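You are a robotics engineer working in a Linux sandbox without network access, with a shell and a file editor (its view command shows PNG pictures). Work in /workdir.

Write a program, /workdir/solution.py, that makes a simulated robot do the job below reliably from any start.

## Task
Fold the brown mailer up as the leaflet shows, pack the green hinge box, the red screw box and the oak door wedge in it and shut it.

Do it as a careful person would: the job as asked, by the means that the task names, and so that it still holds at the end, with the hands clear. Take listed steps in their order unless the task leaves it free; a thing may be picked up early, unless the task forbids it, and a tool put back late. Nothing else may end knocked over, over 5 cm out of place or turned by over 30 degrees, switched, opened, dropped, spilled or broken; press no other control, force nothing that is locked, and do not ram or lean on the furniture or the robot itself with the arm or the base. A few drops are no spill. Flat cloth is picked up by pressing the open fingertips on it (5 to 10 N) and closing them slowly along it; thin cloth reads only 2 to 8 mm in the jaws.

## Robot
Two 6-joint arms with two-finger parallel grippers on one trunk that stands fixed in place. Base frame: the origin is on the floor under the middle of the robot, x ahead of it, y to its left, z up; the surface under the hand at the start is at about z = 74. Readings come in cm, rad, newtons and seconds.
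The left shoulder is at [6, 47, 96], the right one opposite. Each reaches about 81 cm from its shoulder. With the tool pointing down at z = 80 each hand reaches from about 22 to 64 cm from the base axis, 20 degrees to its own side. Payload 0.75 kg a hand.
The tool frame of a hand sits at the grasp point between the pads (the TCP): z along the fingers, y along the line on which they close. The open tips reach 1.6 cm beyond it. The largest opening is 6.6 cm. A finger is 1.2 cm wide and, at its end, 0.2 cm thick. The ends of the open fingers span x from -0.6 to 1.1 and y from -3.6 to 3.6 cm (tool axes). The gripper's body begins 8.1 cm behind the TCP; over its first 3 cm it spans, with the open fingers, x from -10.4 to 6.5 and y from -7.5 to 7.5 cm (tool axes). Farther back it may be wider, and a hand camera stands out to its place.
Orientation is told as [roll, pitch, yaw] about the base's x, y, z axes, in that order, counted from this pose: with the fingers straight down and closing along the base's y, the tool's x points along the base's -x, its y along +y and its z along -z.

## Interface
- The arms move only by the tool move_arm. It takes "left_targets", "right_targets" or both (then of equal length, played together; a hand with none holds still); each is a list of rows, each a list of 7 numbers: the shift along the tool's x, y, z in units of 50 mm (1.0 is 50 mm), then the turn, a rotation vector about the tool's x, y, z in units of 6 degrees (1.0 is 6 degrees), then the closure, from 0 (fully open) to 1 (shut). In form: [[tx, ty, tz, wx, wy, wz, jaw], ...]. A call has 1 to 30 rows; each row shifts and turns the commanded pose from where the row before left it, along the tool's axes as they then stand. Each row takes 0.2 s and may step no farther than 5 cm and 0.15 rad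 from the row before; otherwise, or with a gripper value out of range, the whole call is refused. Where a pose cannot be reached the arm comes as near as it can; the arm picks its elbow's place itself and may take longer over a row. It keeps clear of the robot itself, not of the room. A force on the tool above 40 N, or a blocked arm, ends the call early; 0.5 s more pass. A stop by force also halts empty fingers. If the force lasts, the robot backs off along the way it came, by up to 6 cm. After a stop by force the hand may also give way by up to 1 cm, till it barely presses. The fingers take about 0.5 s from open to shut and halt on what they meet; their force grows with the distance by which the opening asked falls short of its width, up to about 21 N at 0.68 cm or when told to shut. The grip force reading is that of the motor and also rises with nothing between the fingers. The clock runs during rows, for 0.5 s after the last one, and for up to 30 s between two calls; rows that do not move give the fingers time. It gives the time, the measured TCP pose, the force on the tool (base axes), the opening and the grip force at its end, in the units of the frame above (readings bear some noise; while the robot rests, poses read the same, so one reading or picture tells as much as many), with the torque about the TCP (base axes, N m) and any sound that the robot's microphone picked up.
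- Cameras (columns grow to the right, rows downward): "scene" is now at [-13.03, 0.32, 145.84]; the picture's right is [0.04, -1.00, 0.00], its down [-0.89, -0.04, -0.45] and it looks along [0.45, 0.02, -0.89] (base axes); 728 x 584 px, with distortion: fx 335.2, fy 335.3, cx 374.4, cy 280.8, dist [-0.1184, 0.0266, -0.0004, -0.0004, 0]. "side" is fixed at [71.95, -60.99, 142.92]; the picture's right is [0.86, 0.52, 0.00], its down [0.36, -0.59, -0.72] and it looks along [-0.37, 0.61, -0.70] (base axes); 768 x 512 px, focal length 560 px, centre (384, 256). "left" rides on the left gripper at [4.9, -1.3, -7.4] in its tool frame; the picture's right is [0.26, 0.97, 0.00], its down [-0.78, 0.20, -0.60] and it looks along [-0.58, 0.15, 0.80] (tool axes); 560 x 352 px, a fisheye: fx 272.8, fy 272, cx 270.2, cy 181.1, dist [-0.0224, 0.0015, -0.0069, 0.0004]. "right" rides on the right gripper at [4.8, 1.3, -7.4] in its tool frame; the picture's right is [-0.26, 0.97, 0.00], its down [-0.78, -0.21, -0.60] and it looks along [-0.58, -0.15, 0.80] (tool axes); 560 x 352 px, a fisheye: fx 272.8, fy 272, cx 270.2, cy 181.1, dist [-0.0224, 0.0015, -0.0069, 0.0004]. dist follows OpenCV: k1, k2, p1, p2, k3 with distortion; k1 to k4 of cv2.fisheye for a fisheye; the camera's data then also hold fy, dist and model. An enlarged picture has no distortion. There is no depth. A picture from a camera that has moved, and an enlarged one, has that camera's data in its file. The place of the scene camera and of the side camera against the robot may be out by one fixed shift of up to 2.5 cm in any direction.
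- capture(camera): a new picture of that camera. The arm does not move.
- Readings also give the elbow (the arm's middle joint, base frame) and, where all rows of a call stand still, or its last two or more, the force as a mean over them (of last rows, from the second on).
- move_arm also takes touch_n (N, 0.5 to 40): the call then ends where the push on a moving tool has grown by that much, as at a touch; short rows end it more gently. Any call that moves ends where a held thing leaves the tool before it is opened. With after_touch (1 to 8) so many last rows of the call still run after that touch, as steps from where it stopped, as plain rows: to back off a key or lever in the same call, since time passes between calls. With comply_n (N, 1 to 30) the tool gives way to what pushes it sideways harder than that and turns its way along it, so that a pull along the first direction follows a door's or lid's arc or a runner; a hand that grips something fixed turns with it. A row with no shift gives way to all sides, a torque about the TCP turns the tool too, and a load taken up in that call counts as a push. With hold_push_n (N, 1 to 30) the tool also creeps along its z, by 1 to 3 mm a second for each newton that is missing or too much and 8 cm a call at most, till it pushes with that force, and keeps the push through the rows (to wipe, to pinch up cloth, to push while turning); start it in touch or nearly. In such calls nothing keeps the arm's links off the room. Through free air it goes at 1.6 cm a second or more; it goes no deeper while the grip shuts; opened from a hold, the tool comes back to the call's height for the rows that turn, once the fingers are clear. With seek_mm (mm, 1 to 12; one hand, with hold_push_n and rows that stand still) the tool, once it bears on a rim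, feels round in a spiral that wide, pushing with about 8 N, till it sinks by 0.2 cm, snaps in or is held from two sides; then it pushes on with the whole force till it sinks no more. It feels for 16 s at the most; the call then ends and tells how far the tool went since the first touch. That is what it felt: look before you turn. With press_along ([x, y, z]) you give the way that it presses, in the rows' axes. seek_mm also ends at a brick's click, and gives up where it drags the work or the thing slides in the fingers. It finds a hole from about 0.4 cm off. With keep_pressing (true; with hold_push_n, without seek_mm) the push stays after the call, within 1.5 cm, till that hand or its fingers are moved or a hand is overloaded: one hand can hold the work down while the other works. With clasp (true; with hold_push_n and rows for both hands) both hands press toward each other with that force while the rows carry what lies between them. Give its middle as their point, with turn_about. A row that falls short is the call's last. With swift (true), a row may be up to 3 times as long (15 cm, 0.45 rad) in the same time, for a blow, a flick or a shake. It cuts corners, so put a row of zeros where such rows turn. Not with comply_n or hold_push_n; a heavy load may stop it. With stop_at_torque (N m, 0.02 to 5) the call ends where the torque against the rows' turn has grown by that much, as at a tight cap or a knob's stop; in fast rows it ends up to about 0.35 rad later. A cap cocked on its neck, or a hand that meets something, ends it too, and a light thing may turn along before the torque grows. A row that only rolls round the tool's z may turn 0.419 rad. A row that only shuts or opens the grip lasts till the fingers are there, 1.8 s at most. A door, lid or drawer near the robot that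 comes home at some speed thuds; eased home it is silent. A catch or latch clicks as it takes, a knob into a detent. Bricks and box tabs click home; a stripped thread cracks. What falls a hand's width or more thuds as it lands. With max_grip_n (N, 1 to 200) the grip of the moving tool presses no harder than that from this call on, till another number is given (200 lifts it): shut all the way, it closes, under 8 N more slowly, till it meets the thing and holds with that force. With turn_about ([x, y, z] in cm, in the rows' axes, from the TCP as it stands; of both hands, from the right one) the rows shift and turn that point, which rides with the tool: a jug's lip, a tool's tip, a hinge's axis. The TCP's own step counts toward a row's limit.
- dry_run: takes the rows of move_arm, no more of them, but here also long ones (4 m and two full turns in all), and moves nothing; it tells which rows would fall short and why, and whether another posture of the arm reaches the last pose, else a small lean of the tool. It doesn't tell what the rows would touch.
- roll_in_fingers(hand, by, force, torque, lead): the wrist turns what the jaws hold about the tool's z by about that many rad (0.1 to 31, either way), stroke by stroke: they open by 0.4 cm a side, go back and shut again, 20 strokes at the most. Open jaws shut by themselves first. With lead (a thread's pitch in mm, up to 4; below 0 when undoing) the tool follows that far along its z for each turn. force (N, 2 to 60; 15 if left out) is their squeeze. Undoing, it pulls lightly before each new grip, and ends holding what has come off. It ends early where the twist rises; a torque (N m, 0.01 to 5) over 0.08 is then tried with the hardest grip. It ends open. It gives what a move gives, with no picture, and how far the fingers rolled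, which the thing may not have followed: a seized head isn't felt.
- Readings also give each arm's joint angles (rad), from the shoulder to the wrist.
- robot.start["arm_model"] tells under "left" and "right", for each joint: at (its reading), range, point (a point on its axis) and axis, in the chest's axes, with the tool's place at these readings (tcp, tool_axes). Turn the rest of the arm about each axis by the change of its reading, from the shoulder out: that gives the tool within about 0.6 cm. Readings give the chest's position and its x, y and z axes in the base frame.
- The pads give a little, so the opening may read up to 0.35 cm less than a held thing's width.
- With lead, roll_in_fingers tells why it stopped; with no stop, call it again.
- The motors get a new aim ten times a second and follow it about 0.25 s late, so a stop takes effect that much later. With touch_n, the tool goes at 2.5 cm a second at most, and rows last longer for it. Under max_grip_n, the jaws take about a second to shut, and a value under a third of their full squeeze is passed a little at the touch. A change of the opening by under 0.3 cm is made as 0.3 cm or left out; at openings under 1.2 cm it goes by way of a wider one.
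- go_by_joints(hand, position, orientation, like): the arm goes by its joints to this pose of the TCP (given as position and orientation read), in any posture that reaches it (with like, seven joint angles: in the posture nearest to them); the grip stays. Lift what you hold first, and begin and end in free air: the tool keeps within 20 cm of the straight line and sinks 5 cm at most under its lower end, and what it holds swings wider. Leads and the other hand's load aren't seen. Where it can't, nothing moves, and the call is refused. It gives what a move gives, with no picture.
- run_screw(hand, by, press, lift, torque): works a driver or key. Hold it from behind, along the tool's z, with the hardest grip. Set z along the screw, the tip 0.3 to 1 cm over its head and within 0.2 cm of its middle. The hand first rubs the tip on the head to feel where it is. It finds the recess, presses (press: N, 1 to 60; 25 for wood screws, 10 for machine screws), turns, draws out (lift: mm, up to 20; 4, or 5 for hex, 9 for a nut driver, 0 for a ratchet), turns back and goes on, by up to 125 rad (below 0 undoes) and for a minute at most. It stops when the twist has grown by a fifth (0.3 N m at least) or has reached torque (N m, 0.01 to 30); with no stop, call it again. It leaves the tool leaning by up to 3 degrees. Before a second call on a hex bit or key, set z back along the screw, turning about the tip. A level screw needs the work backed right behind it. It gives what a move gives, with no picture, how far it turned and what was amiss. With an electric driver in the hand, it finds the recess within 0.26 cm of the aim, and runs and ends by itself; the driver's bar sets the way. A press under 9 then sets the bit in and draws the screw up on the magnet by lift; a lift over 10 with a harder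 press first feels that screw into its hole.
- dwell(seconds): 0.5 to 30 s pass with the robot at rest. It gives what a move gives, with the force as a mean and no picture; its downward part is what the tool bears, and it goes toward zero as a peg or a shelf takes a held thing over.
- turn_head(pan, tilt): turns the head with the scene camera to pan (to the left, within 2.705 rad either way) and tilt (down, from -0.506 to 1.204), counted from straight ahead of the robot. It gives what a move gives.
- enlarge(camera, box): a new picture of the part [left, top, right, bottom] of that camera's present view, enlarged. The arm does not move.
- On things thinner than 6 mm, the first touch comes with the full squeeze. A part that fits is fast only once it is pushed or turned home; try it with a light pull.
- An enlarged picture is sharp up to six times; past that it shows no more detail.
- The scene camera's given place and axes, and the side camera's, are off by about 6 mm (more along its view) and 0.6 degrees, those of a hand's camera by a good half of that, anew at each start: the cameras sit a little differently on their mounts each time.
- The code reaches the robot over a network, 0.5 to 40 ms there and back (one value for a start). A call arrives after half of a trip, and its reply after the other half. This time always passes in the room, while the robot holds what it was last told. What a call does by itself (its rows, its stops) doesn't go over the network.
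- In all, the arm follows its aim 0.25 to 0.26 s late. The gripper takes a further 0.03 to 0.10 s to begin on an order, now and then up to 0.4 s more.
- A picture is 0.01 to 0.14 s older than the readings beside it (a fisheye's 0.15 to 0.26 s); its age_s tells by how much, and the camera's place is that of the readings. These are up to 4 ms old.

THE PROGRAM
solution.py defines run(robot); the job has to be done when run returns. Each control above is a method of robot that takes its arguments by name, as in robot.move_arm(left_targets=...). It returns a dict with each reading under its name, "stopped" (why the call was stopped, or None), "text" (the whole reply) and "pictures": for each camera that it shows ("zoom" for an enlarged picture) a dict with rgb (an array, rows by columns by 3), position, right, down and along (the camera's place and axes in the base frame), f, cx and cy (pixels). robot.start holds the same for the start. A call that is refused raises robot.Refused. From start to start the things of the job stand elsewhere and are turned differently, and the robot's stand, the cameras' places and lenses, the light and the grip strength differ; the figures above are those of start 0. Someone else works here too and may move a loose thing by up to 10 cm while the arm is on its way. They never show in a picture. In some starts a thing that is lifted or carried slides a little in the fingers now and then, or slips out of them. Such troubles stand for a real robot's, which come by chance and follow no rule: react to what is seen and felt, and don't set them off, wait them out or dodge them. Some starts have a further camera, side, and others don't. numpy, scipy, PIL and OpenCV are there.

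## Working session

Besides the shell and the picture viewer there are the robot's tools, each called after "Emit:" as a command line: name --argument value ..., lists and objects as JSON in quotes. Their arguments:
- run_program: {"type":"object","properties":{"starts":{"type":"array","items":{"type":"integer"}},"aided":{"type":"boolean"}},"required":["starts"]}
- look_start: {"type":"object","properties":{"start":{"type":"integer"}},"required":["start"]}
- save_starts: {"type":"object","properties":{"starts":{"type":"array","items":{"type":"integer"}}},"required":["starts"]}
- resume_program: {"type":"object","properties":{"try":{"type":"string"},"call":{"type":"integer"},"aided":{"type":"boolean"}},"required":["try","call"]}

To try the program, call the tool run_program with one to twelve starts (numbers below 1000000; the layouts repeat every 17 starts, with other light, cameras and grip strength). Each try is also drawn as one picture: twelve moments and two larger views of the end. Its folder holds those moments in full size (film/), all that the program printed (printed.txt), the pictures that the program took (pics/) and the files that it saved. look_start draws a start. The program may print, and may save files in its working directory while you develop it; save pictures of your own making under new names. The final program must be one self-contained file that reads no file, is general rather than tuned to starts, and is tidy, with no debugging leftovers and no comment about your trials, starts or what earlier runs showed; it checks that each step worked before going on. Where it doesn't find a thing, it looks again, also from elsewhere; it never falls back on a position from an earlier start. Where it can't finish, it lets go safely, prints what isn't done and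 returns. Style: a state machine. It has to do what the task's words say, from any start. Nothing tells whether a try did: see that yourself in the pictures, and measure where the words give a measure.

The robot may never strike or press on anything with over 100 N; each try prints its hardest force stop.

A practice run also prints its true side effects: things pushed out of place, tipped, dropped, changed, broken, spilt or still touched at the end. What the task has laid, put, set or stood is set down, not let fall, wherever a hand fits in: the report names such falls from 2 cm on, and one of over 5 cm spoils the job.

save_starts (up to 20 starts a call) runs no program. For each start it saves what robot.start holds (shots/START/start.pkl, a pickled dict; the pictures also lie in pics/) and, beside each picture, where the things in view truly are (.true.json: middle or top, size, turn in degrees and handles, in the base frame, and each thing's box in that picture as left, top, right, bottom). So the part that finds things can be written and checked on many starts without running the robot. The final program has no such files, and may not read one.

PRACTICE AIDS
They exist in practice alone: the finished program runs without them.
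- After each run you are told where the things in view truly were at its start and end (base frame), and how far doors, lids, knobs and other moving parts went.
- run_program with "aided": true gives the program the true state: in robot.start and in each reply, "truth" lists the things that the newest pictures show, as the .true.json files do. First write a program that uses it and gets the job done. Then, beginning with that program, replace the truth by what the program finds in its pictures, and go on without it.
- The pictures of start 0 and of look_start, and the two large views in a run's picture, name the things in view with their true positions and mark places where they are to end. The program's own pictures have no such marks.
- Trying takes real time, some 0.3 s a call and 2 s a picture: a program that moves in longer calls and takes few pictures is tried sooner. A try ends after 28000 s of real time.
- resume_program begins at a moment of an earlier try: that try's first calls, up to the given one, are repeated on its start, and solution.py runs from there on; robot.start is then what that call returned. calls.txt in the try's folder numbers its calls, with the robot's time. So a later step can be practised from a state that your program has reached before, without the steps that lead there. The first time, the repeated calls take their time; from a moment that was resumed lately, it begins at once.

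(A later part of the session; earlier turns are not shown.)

View /workdir/v/a.png

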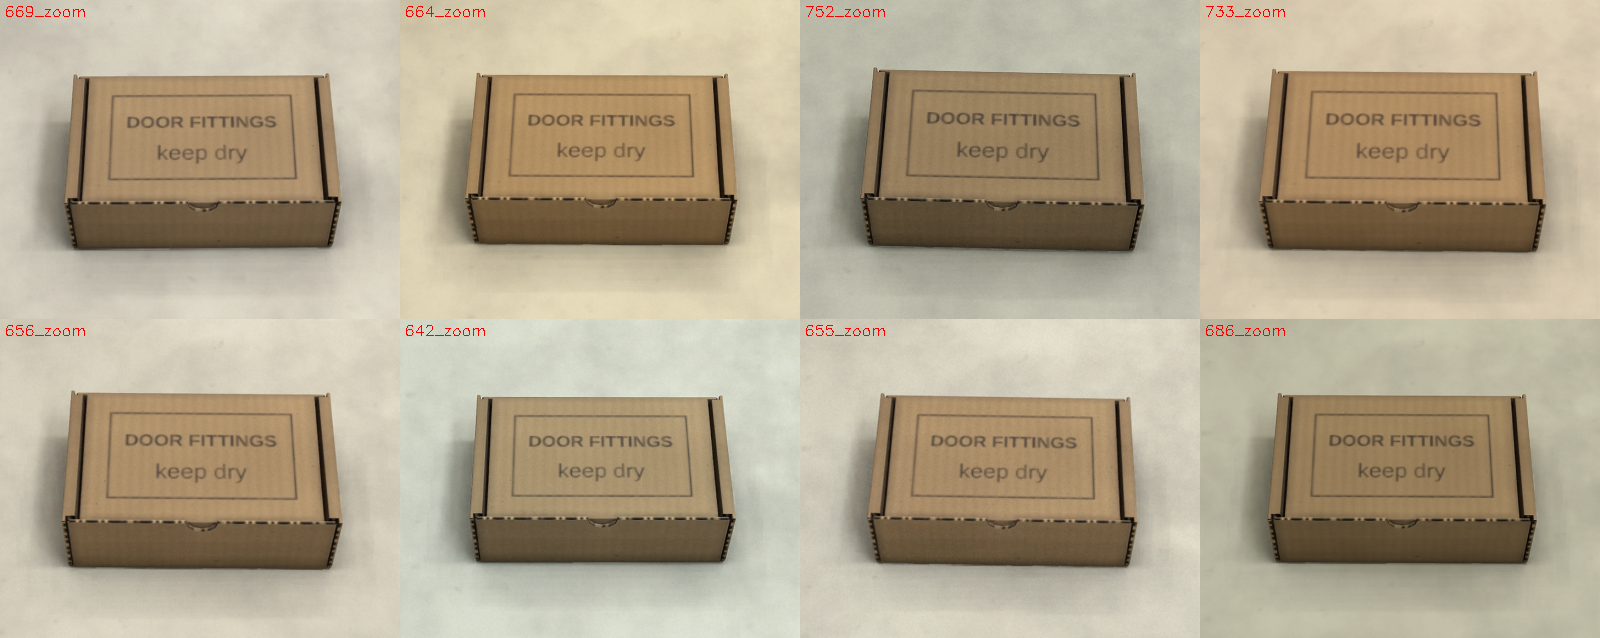

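```bash
cd /workdir && ls && wc -l src/*.py final.py && ls runs 2>/dev/null | tail -5; cat build.py
```

```text
__pycache__
_e.py
an1.py
an2.py
an3.py
an4.py
an5.py
an6.py
an7.py
an8.py
build.py
cal18.pkl
cal4.pkl
cal6.pkl
calposes.pkl
cam.py
clr.py
crop.py
cv.py
dev.py
dev_solution.py
devjob.py
dry.py
edit.py
ex_ear.py
ex_lid.py
ex_side.py
feas.py
final.py
fit0.py
geo0.py
harness.py
lg.py
mont.py
mv.py
ob.py
odd.py
old
pe.py
pe1.pkl
pe1.py
pe2.py
pics
rp.sh
runs
shots
solution.py
src
srch.py
start0
t1.py
t10.py
t11.py
t12.py
t13.py
t14.py
t15.py
t16.py
t17.py
t18.py
t19.py
t2.py
t20.py
t21.py
t22.py
t23.py
t24.py
t25.py
t26.py
t27.py
t28.py
t29.py
t3.py
t30.py
t31.py
t32.py
t33.py
t34.py
t35.py
t36.py
t37.py
t4.py
t5.py
t6.py
t7.py
t8.py
t9.py
v
   102 src/p0_head.py
   213 src/p1_arm.py
   156 src/p2_card.py
   147 src/p3_room.py
   210 src/p4_eyes.py
   125 src/p4b_folds.py
    70 src/p5_calibrate.py
    88 src/p6_table.py
    63 src/p7_sight.py
   144 src/p8_bench.py
   666 src/p9_job.py
  1992 final.py
  3976 total
083_start25
083_start26
083_start28
083_start31
083_start33
import glob
open('/workdir/final.py','w').write('\n\n'.join(open(f).read().rstrip('\n')+'\n' for f in sorted(glob.glob('/workdir/src/p*.py'))))
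```

```bash
cd /workdir && cat src/p0_head.py src/p1_arm.py
```

```text
"""Fold a roll-end mailer, pack three things in it and shut it, with two arms.

Lengths are in cm, forces in N, angles in degrees unless they are joint angles.
The mailer's own frame has its origin under the middle of its floor, X along
its long side, Y toward the lid and z up from the table.
"""
import heapq
import itertools
import re
from collections import Counter, namedtuple
from functools import cached_property, lru_cache

import cv2
import numpy as np
from scipy.ndimage import map_coordinates
from scipy.optimize import least_squares
from scipy.spatial import cKDTree
from scipy.spatial.transform import Rotation

LEFT, RIGHT = "left", "right"
HANDS = (LEFT, RIGHT)
OTHER = {LEFT: RIGHT, RIGHT: LEFT}
SIGN = {LEFT: -1, RIGHT: 1}
TABLE_Z = 74.0


class Trouble(Exception):
    """A step did not come out as it should."""


# --------------------------------------------------------------------------
# Geometry
# --------------------------------------------------------------------------

def vec(*values):
    return np.array(values, float)


UP, OUTWARD, FRONT = vec(0, 0, 1), vec(1, 0, 0), vec(0, -1, 0)


def unit(v):
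    return np.asarray(v, float) / np.linalg.norm(v)


def sin(degrees):
    return np.sin(np.radians(degrees))


def cos(degrees):
    return np.cos(np.radians(degrees))


def wrap(degrees, period=360):
    return (degrees + period / 2) % period - period / 2


def slope(degrees):
    """The direction that rises by an angle from X toward z."""
    return vec(cos(degrees), 0, sin(degrees))


def ramp(rows, step, start=None):
    """The rows of a table, filled in at even steps of its first column."""
    rows = np.array(rows, float)
    marks = np.r_[np.arange(rows[0, 0] if start is None else start, rows[-1, 0], step), rows[-1, 0]]
    return np.array([np.interp(marks, rows[:, 0], column) for column in rows.T]).T


def rot(rotvec):
    """Rotation matrix of a rotation vector in radians."""
    angle = np.linalg.norm(rotvec)
    if angle < 1e-12:
        return np.eye(3)
    x, y, z = np.asarray(rotvec, float) / angle
    cross = np.array([[0, -z, y], [z, 0, -x], [-y, x, 0]])
    return np.eye(3) + np.sin(angle) * cross + (1 - np.cos(angle)) * cross @ cross


def unrot(matrix):
    return Rotation.from_matrix(matrix).as_rotvec()


def about_x(degrees):
    return rot([np.radians(degrees), 0, 0])


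def about_y(degrees):
    return rot([0, np.radians(degrees), 0])


def about_z(degrees):
    return rot([0, 0, np.radians(degrees)])


def aim(azimuth, pitch, roll=0):
    """Tool axes for fingers that point along an azimuth and down by a pitch.

    With no roll the jaws close along a level line.
    """
    level = np.array([[0, 0, 1], [0, 1, 0], [-1, 0, 0]], float)
    return about_z(azimuth) @ about_y(pitch) @ level @ about_z(roll)
# --------------------------------------------------------------------------
# Arms
# --------------------------------------------------------------------------

JOINTS = [0, 1, 3, 4, 5, 6]
FULL_GAP = 6.59
TIP = 1.6
JOINT_SLACK = vec(3, 12, 9, 4, 4, 7) / 1000       # rad that friction leaves undone
JOINT_STIFFNESS = vec(75, 220, 150, 25, 100, 15)  # N m per rad
NO_PUSH = np.zeros(3)

# Where the TCP is to be, the opening of the jaws and the force that the tool is to exert.
Way = namedtuple("Way", "p R gap push")


class Arm:
    """One arm's kinematics, its calibration and what it was last told."""

    def __init__(self, name, start):
        model, chest = start["arm_model"][name], np.array(start["chest position"])
        self.name = name
        self.q_zero = np.array(model["at"])[JOINTS]
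        self.points = np.array(model["point"])[JOINTS] + chest
        self.axes = np.array([unit(model["axis"][j]) for j in JOINTS])
        self.limits = np.array(model["range"])[JOINTS]
        self.tcp = np.array(model["tcp"]) + chest
        self.tool = Rotation.from_matrix(np.array(model["tool_axes"]).T).as_matrix()
        self.offset, self.shift = np.zeros(6), np.zeros(3)
        self.gap = FULL_GAP
        self.read(start)
        self.restart()

    def read(self, reply):
        name = self.name
        self.q_read = np.array(reply[name + "_joint angles"])[JOINTS]
        turn = Rotation.from_euler("xyz", reply[name + "_orientation"]).as_matrix()
        self.pose_read = np.array(reply[name + "_position"]), turn @ np.diag([-1.0, 1, -1])
        self.width = reply[name + "_grip_width"]
        self.force = np.array(reply[name + "_contact_force"])

    def restart(self):
        """Take the measured pose as the commanded one, as the robot does after a stop."""
        self.command = self.pose_read
        self.q = self.q_read + self.offset
        self.slack, self.give = np.zeros(6), np.zeros(6)
        self.push = NO_PUSH

    def trim(self):
        """At rest in free air, take up the drift between the pose commanded and the one reached."""
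        drift = np.linalg.norm(self.pose()[0] - self.pose(self.q)[0])
        self.q = self.q + (self.q_read + self.offset - self.q) * np.clip(drift / 0.6, 0.4, 1)
        self.command = self.chain(self.q - self.offset + self.slack)[:2]

    def recalibrate(self, offset, shift):
        self.q = self.q + offset - self.offset
        self.offset, self.shift = offset, shift

    def chain(self, q):
        """TCP, tool axes, Jacobian and joint places by the robot's own model."""
        turn, shift, axes, places = np.eye(3), np.zeros(3), [], []
        for axis, point, angle in zip(self.axes, self.points, q - self.q_zero):
            axes.append(turn @ axis)
            places.append(turn @ point + shift)
            step = rot(axis * angle)
            shift, turn = shift + turn @ (point - step @ point), turn @ step
        p, axes, places = turn @ self.tcp + shift, np.array(axes), np.array(places)
        return p, turn @ self.tool, np.vstack([np.cross(axes, p - places).T, axes.T]), places

    def pose(self, q=None):
        """The true pose of the TCP at the given joint angles, or as it stands."""
        p, R = self.chain(self.q_read + self.offset if q is None else q)[:2]
        return p + self.shift, R

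    def solve(self, way, q, rounds=30):
        """Joint angles near q that reach a way point, or None."""
        weight = vec(1, 1, 1, 20, 20, 20)
        low, high = self.limits.T + self.offset + vec(0.02, -0.02)[:, None]
        for _ in range(rounds):
            p, R, jacobian, _ = self.chain(q)
            miss = np.r_[way.p - self.shift - p, unrot(way.R @ R.T)] * weight
            if np.abs(miss).max() < 3e-3:
                break
            jacobian = jacobian * weight[:, None]
            step = np.linalg.solve(jacobian.T @ jacobian + 0.05 * np.eye(6), jacobian.T @ miss)
            q = np.clip(q + step * min(1, 0.4 / np.abs(step).max()), low, high)
        return q if np.linalg.norm(miss) < 0.1 else None

    def posture(self, way):
        """Joint angles for a way point with the wrist bent the usual way, or None."""
        found = []
        for roll in (0, 1.4, -1.4):
            for spin in (0, 2, -2):
                q = self.solve(way, vec(0.8, 0.4, 1.7, roll, 0.9, spin), 50)
                if q is not None and q[4] > 0.1:
                    found.append(q)
            if found:
                return min(found, key=lambda q: abs(q[3]))
        return None

    def line(self, ways, step, turn_step):
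        """Joint angles, opening and push along straight lines through way points."""
        last, q, out = Way(*self.pose(self.q), self.gap, self.push), self.q, []
        for way in ways:
            turn = unrot(way.R @ last.R.T)
            count = max(1, int(np.ceil(max(np.linalg.norm(way.p - last.p) / step,
                                           np.linalg.norm(turn) / turn_step))))
            for part in np.arange(1, count + 1) / count:
                q = self.solve(Way(last.p + (way.p - last.p) * part, rot(turn * part) @ last.R, 0, 0), q)
                if q is None:
                    raise Trouble(f"the {self.name} hand cannot reach {np.round(way.p)}")
                out.append((q, last.gap + (way.gap - last.gap) * part, last.push + (way.push - last.push) * part))
            last = way
        return out

    def swing(self, postures, gap):
        """The same along straight lines in joint space."""
        out, last = [], self.q
        for goal in postures:
            count = max(1, int(np.abs(goal - last).max() / 0.14))
            while True:
                qs = np.linspace(last, goal, count + 1)
                poses = [self.pose(q) for q in qs]
                if all(np.linalg.norm(a[0] - b[0]) < 3.8 and np.linalg.norm(unrot(a[1] @ b[1].T)) < 0.12
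                       for a, b in zip(poses, poses[1:])):
                    break
                count += 1 + count // 6
            out += [(q, gap, NO_PUSH) for q in qs[1:]]
            last = goal
        return out

    def rows(self, q, gap, push, last):
        """Rows of move_arm that bring the true joints to q, allowing for friction and the push."""
        give = self.chain(q)[2][:3].T @ push / 100 / JOINT_STIFFNESS
        self.slack = np.clip(self.slack + 2 * (q + give - self.q - self.give), -JOINT_SLACK, JOINT_SLACK)
        self.q, self.push, self.give = q, push, give
        if last or abs(gap - self.gap) > 0.35:
            self.gap = gap
        p, R = self.chain(q - self.offset + self.slack + give)[:2]
        p0, R0 = self.command
        shift, turn = R0.T @ (p - p0), unrot(R0.T @ R)
        self.command = p, R
        count = int(max(np.linalg.norm(shift) / 4.9, np.linalg.norm(turn) / 0.148)) + 1
        closure = float(np.clip(1 - self.gap / FULL_GAP, 0, 1))
        return [[*(rot(-turn * k / count) @ shift / count / 5).tolist(),
                 *(np.degrees(turn) / count / 6).tolist(), closure] for k in range(count)]


class Body:
    """Both arms and the cameras."""

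    def __init__(self, robot):
        self.robot = robot
        self.arms = {hand: Arm(hand, robot.start) for hand in HANDS}
        self.clicks = 0

    def call(self, control, **arguments):
        """Use one of the robot's controls and take in its readings."""
        try:
            reply = getattr(self.robot, control)(**arguments)
        except self.robot.Refused as refusal:
            for arm in self.arms.values():
                arm.restart()
            raise Trouble(f"{control} was refused: {refusal}") from None
        self.clicks += str(reply.get("heard")).count("click")
        for arm in self.arms.values():
            if arm.name + "_joint angles" in reply:
                arm.read(reply)
        return reply

    def play(self, paths):
        """Play joint paths of one or both arms together; a stop is trouble.

        Card slides off a finger as it folds, which ends a call too; then the rest is played.
        """
        length = max(len(path) for path in paths.values())
        rows, steps = {hand: [] for hand in paths}, []
        for k in range(length):
            new = {hand: self.arms[hand].rows(*path[min(k, len(path) - 1)], k >= len(path) - 1)
                   for hand, path in paths.items()}
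            count = max(len(part) for part in new.values())
            steps += [k] * count
            for hand, part in new.items():
                rows[hand] += part + [[0.0] * 6 + part[-1][6:]] * (count - len(part))
        for k in range(0, len(steps), 30):
            reply = self.call("move_arm", **{hand + "_targets": rows[hand][k:k + 30] for hand in rows})
            stop = reply["stopped"]
            short = [hand for hand in paths if any(hand in key and "reach" in key for key in reply)]
            if not stop and not short:
                continue
            rest = {hand: [(arm.q, arm.gap, arm.push)] for hand, arm in self.arms.items()}
            for hand in HANDS if stop else paths:
                self.arms[hand].restart()
            if "left the tool" not in (stop or ""):
                raise Trouble(stop or f"the {short[0]} hand fell short")
            row = re.search(r"row (\d+)", stop)
            done = steps[min(k + (int(row[1]) if row else 30), len(steps) - 1)]
            return self.play(rest | {hand: path[min(done, len(path) - 1):] for hand, path in paths.items()})

    def move(self, ways, step=2.0, turn_step=0.1):
        """Move hands along straight lines; ways holds a list of way points for each hand."""
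        self.play({hand: self.arms[hand].line(points, step, turn_step) for hand, points in ways.items()})

    def grip(self, hand, gap):
        arm = self.arms[hand]
        self.play({hand: [(arm.q, gap, arm.push)] * 2})

    def dwell(self, seconds):
        self.call("dwell", seconds=seconds)

    def picture(self, camera, box=None):
        if box is None:
            return self.call("capture", camera=camera)["pictures"][camera]
        return self.call("enlarge", camera=camera, box=[int(v) for v in box])["pictures"]["zoom"]
```

```bash
cd /workdir && sed -n 1,340p src/p9_job.py
```

```text
# --------------------------------------------------------------------------
# The job
# --------------------------------------------------------------------------

BLANK_MIDDLE = vec(0, 4.8, 0)   # the blank turns within 25 cm of this point
WORK_WIDTH = 36                 # the hands need the table this far to either side
BACK_WALL_PLACE = Place(39.2, 0.5, SQUARE + 2)
SIDES_PLACE = Place(38.6, 0, SQUARE + 1)
LOWER, UPPER = vec(1, 0, -1), vec(-1, 0, 1)
ENDS = {"front": -1, "back": 1}
TABS = 4
MOST_TRIES = 8
LOOKOUTS = (Spot(vec(25, 0, 20), aim(-90, 100), FULL_GAP), Spot(vec(24, 6, 18), aim(160, 80), FULL_GAP),
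            Spot(vec(30, -2, 20), aim(45, 90), FULL_GAP))
SIDES_ROLLED = {f"{hand} {panel}": 90 for hand in HANDS
                for panel in ("front ear", "back ear", "outer wall", "wall top", "inner wall")}


def middle_of(blank, turn=0):
    """A frame at the middle of the flat blank, turned from square by an angle."""
    return Place(*(blank.origin + blank.axes @ BLANK_MIDDLE)[:2], SQUARE + turn)


def strip_point(wall, roll, along, under=0.15):
    """A point on a side's inner wall, its outer wall being raised and itself rolled by the given angles."""
    ridge = vec(FLOOR_X, 0, CARD / 2) + (RIDGE_X - FLOOR_X) * slope(wall) + (INNER_X - RIDGE_X) * slope(wall + roll / 2)
    return ridge + along * slope(wall + roll) - under * slope(wall + roll + 90)


def astride(pitch, lean=0):
    """Tool axes with the jaws closing across a side wall."""
    return aim(180, pitch, 90) @ about_y(lean)


SIDE_PINCH = Spot(vec(9.24, 0, 2.6), astride(85, -20), 0.43)


def rocked(spot, angle):
    """A spot astride a side wall, with the jaws leaning further inward."""
    return spot._replace(axes=about_y(-angle) @ spot.axes)


def first_step(fold):
    """The state that is the first to bend a fold."""
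    if "outer" in fold or "inner" in fold:
        return "curl_side", fold.split()[0]
    return ("lift_front_wall" if "front" in fold else "crease_tuck_flap" if "tuck" in fold else "lift_wing",)


def lid_folds(lid, wing=0, tuck=0):
    return {"back wall": 90, "lid": lid - 90, "left lid wing": wing, "right lid wing": wing, "tuck flap": tuck}


class Job(Bench):
    """The state machine: next_state chooses from what was last seen, and each state does one step."""

    def __init__(self, robot):
        super().__init__(robot)
        self.first_place = self.front_wall_place = None
        self.items, self.packed, self.unpressed = {}, [], []
        self.floor_before = {}
        self.tries = Counter()

    def next_state(self):
        if self.mailer is None:
            return self.survey,
        if self.sight.arm_errors is None:
            return self.calibrate,
        return self.next_at_walls() or self.next_at_sides() or self.next_to_pack() or self.next_at_lid()

    def next_at_walls(self):
        """Steps while both sides lie flat."""
        mailer, folds = self.mailer, self.mailer.folds
        if not all(map(mailer.side_flat, HANDS)):
            return None
        for item, place in self.items.items():
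            if abs(place.y) < WORK_WIDTH:
                return self.set_aside, item
        if folds["back wall"] < 22:
            if not mailer.near(self.first_place, 2.5, 6):
                middle = middle_of(mailer)
                return (self.fetch_blank if np.hypot((middle.x - 38) / 9.5, middle.y / 13) > 1 else self.place_blank),
            return (self.lift_wing if folds["left lid wing"] < 10 else self.raise_lid),
        if folds["back wall"] < 78 and folds["front wall"] < 12:
            place, leeway, step = BACK_WALL_PLACE, (1.2, 4), self.fold_back_wall
        elif folds["front wall"] < 66 and not self.tries["fold_ear", RIGHT, "front"]:
            place, leeway = self.front_wall_place, (2.2, 6)
            step = self.lift_front_wall if folds["front wall"] < 12 else self.fold_front_wall
        else:
            place, leeway, step = SIDES_PLACE, (1.3, 4.5), None
        return (self.slide_blank, place) if not mailer.near(place, *leeway) else step and (step,)

    def next_at_sides(self):
        mailer, folds = self.mailer, self.mailer.folds
        if len(self.packed) == len(ITEMS):
            return None
        for hand, end in itertools.product(HANDS[::-1], ENDS):
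            if folds[f"{hand} {end} ear"] < 70 and folds[f"{hand} outer wall"] < 24:
                return self.fold_ear, hand, end
        rolls = self.tries["roll_sides",]
        if not all(map(mailer.rolled, HANDS)):
            lowest = min(folds["front wall"], folds["back wall"])
            if self.tries["square_walls",] <= rolls * (lowest < 87) + (lowest < 83):
                return self.square_walls,
            for hand in HANDS:
                if folds[f"{hand} outer wall"] < 24:
                    return (self.curl_side if mailer.side_flat(hand) else self.raise_side), hand
            return self.roll_sides,
        if self.unpressed:
            return self.press_ridge, self.unpressed[0]
        if self.body.clicks < TABS and rolls < 4 or not mailer.near(SIDES_PLACE, 3, 8):
            return self.roll_sides,
        return None

    def hidden_folds(self):
        """The folds that need no looking at: not made yet, or hidden or held by other panels."""
        unmade = [name for name in FOLDS if not self.tries[first_step(name)]]
        if self.packed:
            return unmade + [name for name in FOLDS if "lid" not in name and name not in ("back wall", "tuck flap")]
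        return unmade + [f"{hand} {end} ear" for hand in HANDS for end in ENDS if self.mailer.folds[f"{hand} outer wall"] > 24]

    def next_to_pack(self):
        return next(((self.pack, item) for item in ITEMS if item not in self.packed), None)

    def next_at_lid(self):
        folds, lid = self.mailer.folds, self.mailer.lid_angle()
        if min(folds[f"{hand} lid wing"] for hand in HANDS) < 75 or lid < 112:
            return self.fold_wings,
        if folds["tuck flap"] < 30:
            return self.crease_tuck_flap,
        if folds["tuck flap"] < 75:
            return self.tuck_in,
        return (self.press_lid,) if lid < 175 else None

    # Getting ready

    def survey(self):
        """Find the blank, the leaflet, the table's edge and the things to pack."""
        self.stand_aside()
        tries = self.tries["survey",] - 1
        self.body.call("turn_head", pan=0.2 * (0, 1, -1)[tries % 3], tilt=0.95)
        blank = self.sight.search(Mailer(0, 0, 0))
        view = TopView(self.sight.whole, blank)
        self.room.mailer, self.room.leaflet_x = blank, view.leaflet_foot()
        self.first_place = Place(np.clip(self.room.leaflet_x - 30.5, 31.5, 34.5), 0, SQUARE)
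        self.front_wall_place = Place(max(39.5, view.near_edge() + 16), 0.5, SQUARE + 2)

    def calibrate(self):
        """Show the blank to both hands' cameras from many postures."""
        middle = middle_of(self.mailer)
        frame, shots = Place(np.clip(middle.x - 5, 34, 42), np.clip(middle.y, -6, 6), SQUARE), []
        self.room.floor = TABLE_Z + 2.5
        for hand in HANDS:
            for tip, angles in CALIBRATION_VIEWS:
                try:
                    self.travel({hand: Spot(vec(*tip), aim(*angles), FULL_GAP)}, frame)
                except Trouble:
                    continue
                self.body.dwell(0.5)
                shots.append(self.sight.shot(hand))
            self.stand_aside()
        self.room.floor = TABLE_Z + 1.0
        before, self.room.mailer = self.mailer, self.sight.search(self.mailer)
        if not self.mailer.near(before, 0.3, 1):
            raise Trouble("the blank has been moved")
        self.room.mailer = self.sight.calibrate(shots, self.mailer)
        self.find_items()

    def fetch_blank(self):
        """Slide the blank in with one hand from where both cannot get at it."""
        start, goal = middle_of(self.mailer), middle_of(self.first_place)
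        spot = Spot(vec(0, np.clip(goal.x - start.x, -6, 6), CARD), aim(180, 78), 4)
        self.stand_aside()
        self.drag(spot, start, goal, [LEFT if start.y > 0 else RIGHT])

    def place_blank(self):
        """Turn and slide the flat blank till its lid points away from the robot."""
        turn = np.clip(wrap(SQUARE - self.mailer.yaw), -64, 64)
        start, goal = middle_of(self.mailer, -turn / 2), middle_of(self.first_place, turn / 2)
        self.drag(Spot(vec(9.4, 0, CARD), aim(180, 78)), start, goal)

    def slide_blank(self, place):
        self.drag(Spot(vec(11.5, -2.2, CARD), aim(180, 80)), self.mailer, place)

    # Back and front walls

    def lift_wing(self):
        """Bend one wing of the lid up a little, to get a finger under it."""
        self.lift_edge(LEFT, Spot(vec(3, 18.3, CARD), aim(150, 65), 4), 4,
                       vec(WING_X, 18.5, 0), OUTWARD, WING_END - WING_X, astride(76), 55)
        self.let_go(RIGHT, 0, 0, 5)
        self.expect({"left lid wing": 20})

    def raise_lid(self):
        """Take the lid by that wing and swing it up with the back wall, so that a finger fits behind them.

        The wing is bent flat again, out of the way of the side that will rise next to it.
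        """
        def at(angle, wing, azimuth=20, force=0):
            tip, turn = on_panel("right lid wing", {"back wall": angle, "right lid wing": wing}, 10.9, 15.9)
            return Spot(tip, turn @ aim(180 + azimuth, 0, -90), push=about_x(angle) @ UP * force)

        under = Spot(vec(10.7, 15.9, 0.75), aim(180, 40, -90), 5, OUTWARD)
        self.hold(RIGHT, Spot(vec(-1, -3.3, CARD), aim(90, 66), 4), 12, 5, under.moved(6, 0, 2.5))
        self.move({LEFT: [under.moved(4.3, 0, 0), under.moved(2.3, 0, -0.15), under]}, 0.8)
        self.move({LEFT: [under.moved(0, 0, 0.75).opened(0)]}, 0.15)
        self.pinch(LEFT)
        self.move({LEFT: [at(*row) for row in ramp([(5, 38, 1, 1), (70, 16, 13, 2.4), (110, -16, 20, 3.2)], 5)]}, 1.2, 0.12)
        self.body.dwell(7)
        self.move({LEFT: [at(*row) for row in ramp([(58, -2), (105, -10)], 5)[::-1]]}, 1.5, 0.14)
        self.body.grip(LEFT, 5)
        self.move({LEFT: [at(58, -2).opened(5).backed(7)]}, 2.0)
        self.let_go(RIGHT, 0, 0, 5)
        self.expect({"back wall": 50, "left lid wing": 0})

    def pinch(self, *hands):
        self.move({hand: [self.spot(hand).opened(0)] * 3 for hand in hands})
        if not all(0.08 < self.arms[hand].width < 0.7 for hand in hands):
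            raise Trouble("the jaws hold no card")

    def fold_back_wall(self):
        """Push the back wall far over from behind, so that it springs back to upright."""
        def at(angle, radius, azimuth, pitch, force=0):
            tip = about_x(angle) @ vec(6, radius, -0.45) + vec(0, FLOOR_Y, CARD / 2)
            return Spot(tip, aim(180 + azimuth, pitch), push=about_x(angle) @ UP * force)

        rows = ramp([(25, 11, 5, 8, 0), (45, 11, 6, 8, 0), (65, 9, 14, 13, 1.5), (90, 6.2, 22, 22, 4),
                     (110, 5.4, 22, 30, 5), (125, 5.4, 22, 33, 7), (150, 5.4, 22, 38, 11)], 5,
                    max(30, self.mailer.folds["back wall"] - 12))
        self.hold(RIGHT, Spot(vec(-1, -4.3, CARD), aim(102, 48), 4), 12, 4.5, at(*rows[0]).moved(11, 0, 0))
        self.move({LEFT: [at(*rows[0])]}, 2.0)
        self.move({LEFT: [at(*row) for row in rows]}, 1.0, 0.12)
        for force in (13, 16, 19):
            self.move({LEFT: [at(158, *rows[-1, 1:4], force)] * 5})
            _, y, z = self.spot(LEFT, measured=True).tip
            if np.degrees(np.arctan2(z - CARD / 2, y - FLOOR_Y)) > 142:
                break
        self.body.dwell(9)
        behind = at(62, 6, 22, 25)
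        self.move({LEFT: [at(*row[:4]) for row in rows[::-1] if row[0] > 95] + [behind, behind.moved(11, 0, 1)]}, 1.5)
        self.let_go(RIGHT, 0, 0, 4.5)
        self.expect({"back wall": 84, "lid": -22, "left back ear": -14, "right back ear": -16})

    def lift_front_wall(self):
        self.lift_edge(LEFT, EDGE_HOLD, 1.9,
                       vec(-4, -FLOOR_Y, 0), FRONT, 6.4, aim(90, 78, -90), 67)
        self.let_go(RIGHT, 2, 0, 1.5)
        self.expect({"front wall": 30})

    def fold_front_wall(self):
        """Push the front wall far over with the outer finger."""
        def at(angle, out, height, gap, force):
            return Spot(vec(-2, -FLOOR_Y - out, height), about_y(18) @ aim(90, 78, -90), gap, FRONT,
                        about_x(-angle) @ UP * force)

        rows = ramp([(5, 7.2, 1, WIDE, 0), (25, 5.3, 1, WIDE, 0), (45, 3.8, 2.7, WIDE, 2), (73, 1.25, 4.2, WIDE, 3.5),
                     (90, 0.1, 4.7, 3, 4), (110, -1.5, 4.5, 2.5, 5), (125, -2.6, 4, 2.5, 7), (146, -3.9, 2.85, 2.5, 9.5)], 5,
                    np.clip(self.mailer.folds["front wall"] - 28, 5, 45))
        first = at(*rows[0, :4], 0)
        self.hold(RIGHT, EDGE_HOLD, 16, 1.9, first.moved(0, 0, 4.5))
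        self.move({LEFT: [first] + [at(*row) for row in rows],
                   RIGHT: [self.spot(RIGHT).pushing(0, -1, -16)]}, 0.8)
        self.body.dwell(8)
        self.move({LEFT: [at(*row[:3], 3.5, 0) for row in rows[::-1] if row[0] > 72] + [at(70, 2.2, 9, 3.5, 0)]}, 1.5)
        self.let_go(RIGHT, 2, 0, 1.5)
        self.expect({"front wall": 88, "left front ear": -18, "right front ear": -18})

    # Ears and sides

    def fold_ear(self, hand, end):
        """Sweep an ear inward with one finger and pinch it against its wall with the other."""
        s, wall = ENDS[end], self.mailer.folds[f"{end} wall"]
        ear = min(0, self.mailer.folds[f"{hand} {end} ear"])
        axes, inner = aim(180, 33) if s > 0 else aim(184, 38), vec(0, -s, 0)

        def at(angle, wall, outer, force):
            along, across = vec(0, s * cos(wall), sin(wall)), vec(0, -s * sin(wall), cos(wall))
            radial, ahead = (cos(a) * OUTWARD + sin(a) * across for a in (angle, angle + 90))
            x, y, _ = vec(EAR_X, s * FLOOR_Y, 0) + 1.5 * along + 3.3 * radial - 0.25 * ahead
            return Spot(vec(x, y, 1.6), axes, np.clip(outer - s * y, 0, WIDE), inner, force * ahead * [1, 1, 0])

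        behind = Spot(vec(12.4, s * (8.2 + 3.5 * cos(wall) - 5.3 * sin(ear)), 1.6), axes, 0.9, inner)
        self.hold(OTHER[hand], FLOOR_HOLD, 12, 8.5, behind.moved(4.4, 0, 0.4))
        self.move({hand: [behind]}, 2.0)
        rows = ramp([(ear, wall, 9.3, 0), (45, wall, 9.3, 1), (100, wall, 9.2, 2), (125, wall + 4, 7.4, 1.5),
                     (150, 88, 5.85, 0)], 10)
        self.move({hand: [at(*row) for row in rows]}, 0.8)
        self.body.dwell(8)
        self.move({hand: [Spot(vec(x, s * 5.85, 1.6), axes, gap, -inner)
                          for x, gap in ((6.5, 2.6), (7.2, 3.3), (9, 3.5), (12, 3.5), (16.5, 3.5))]}, 0.8)
        self.let_go(OTHER[hand], 0, 0, 8.5)
        self.expect({f"{hand} {end} ear": 88})

    def curl_side(self, hand):
        """Bend the end of a side up a little, to get a finger under it."""
        self.lift_edge(hand, FLOOR_HOLD, 8.5, vec(INNER_X, -0.7, 0), OUTWARD, STRIP_X - INNER_X, astride(74), 49)
        self.let_go(OTHER[hand], 0, 0, 8.5)
        self.expect({f"{hand} inner wall": 10, f"{hand} wall top": 5})

    def raise_side(self, hand):
        """Lift a side from below, so that its outer wall stays well off the table."""
        under = Spot(vec(21.9, 0, 0), astride(48), WIDE, LOWER)
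        landed = self.hold(OTHER[hand], FLOOR_HOLD, 16, 8.5, under.moved(2.5, 0, 2.5), under.moved(2.2, 0, 0))
        under = under.at_height(landed[hand].tip[2] + 0.25)
        self.move({hand: [under.moved(1.5, 0, 0), under]})
        rows = ramp([(0, 18, 4.8, 0, 48, WIDE), (5, 35, 4, 1, 48, WIDE), (15, 45, 3.3, 1.5, 48, WIDE),
                     (35, 50, 3, 2, 48, WIDE), (70, 55, 3, 2.5, 35, 4.5)], 5)
        path = [Spot(strip_point(wall, roll, along, 0.2), astride(pitch), gap, LOWER, force * slope(wall + roll + 90))
                for wall, roll, along, force, pitch, gap in rows]
        self.move({hand: path}, 0.8)
        self.body.dwell(6)
        self.move({hand: path[:3:-2] + [under.moved(0.3, 0, 4), under.moved(4.3, 0, 5)]}, 1.2)
        self.let_go(OTHER[hand], 0, 0, 8.5)
        self.expect({f"{hand} outer wall": 36, f"{hand} inner wall": 12, f"{hand} wall top": 3})

    def square_walls(self):
        """Push both long walls upright again, or their ears stand too high for the inner walls to roll over."""
        def back(angle, force=0):
            tip, _ = on_panel("back wall", {"back wall": angle}, 7.8, FLOOR_Y + 4.6, 0.45)
            return Spot(tip, aim(196, 19), push=FRONT * force)

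        def front(angle, force=0):
            tip, _ = on_panel("front wall", {"front wall": angle}, 6.3, -FLOOR_Y - 5.2, 0.3)
            return Spot(tip, aim(125, 45), push=-FRONT * force)

        behind = back(min(self.mailer.folds["back wall"], 82) - 14)
        before = front(min(self.mailer.folds["front wall"], 82) - 16).moved(1, 0, 1)
        self.hold(RIGHT, Spot(vec(0, -1, CARD), aim(-90, 100), 4), 14, 8.5, behind.moved(9, 1, 1))
        self.move({LEFT: [behind, back(88, 1), back(101, 3.5)]})
        self.body.dwell(4)
        self.move({LEFT: [back(88), back(70), back(70).moved(9, 1, 1)]})
        self.expect({"back wall": 88})
        self.travel({LEFT: before})
        self.move({LEFT: [front(85, 1), front(99, 3)]})
        self.body.dwell(4)
        self.move({LEFT: [front(85), before]})
        self.let_go(RIGHT, 0, 0, 8.5)
        self.expect({"front wall": 89})

    def roll_sides(self):
```

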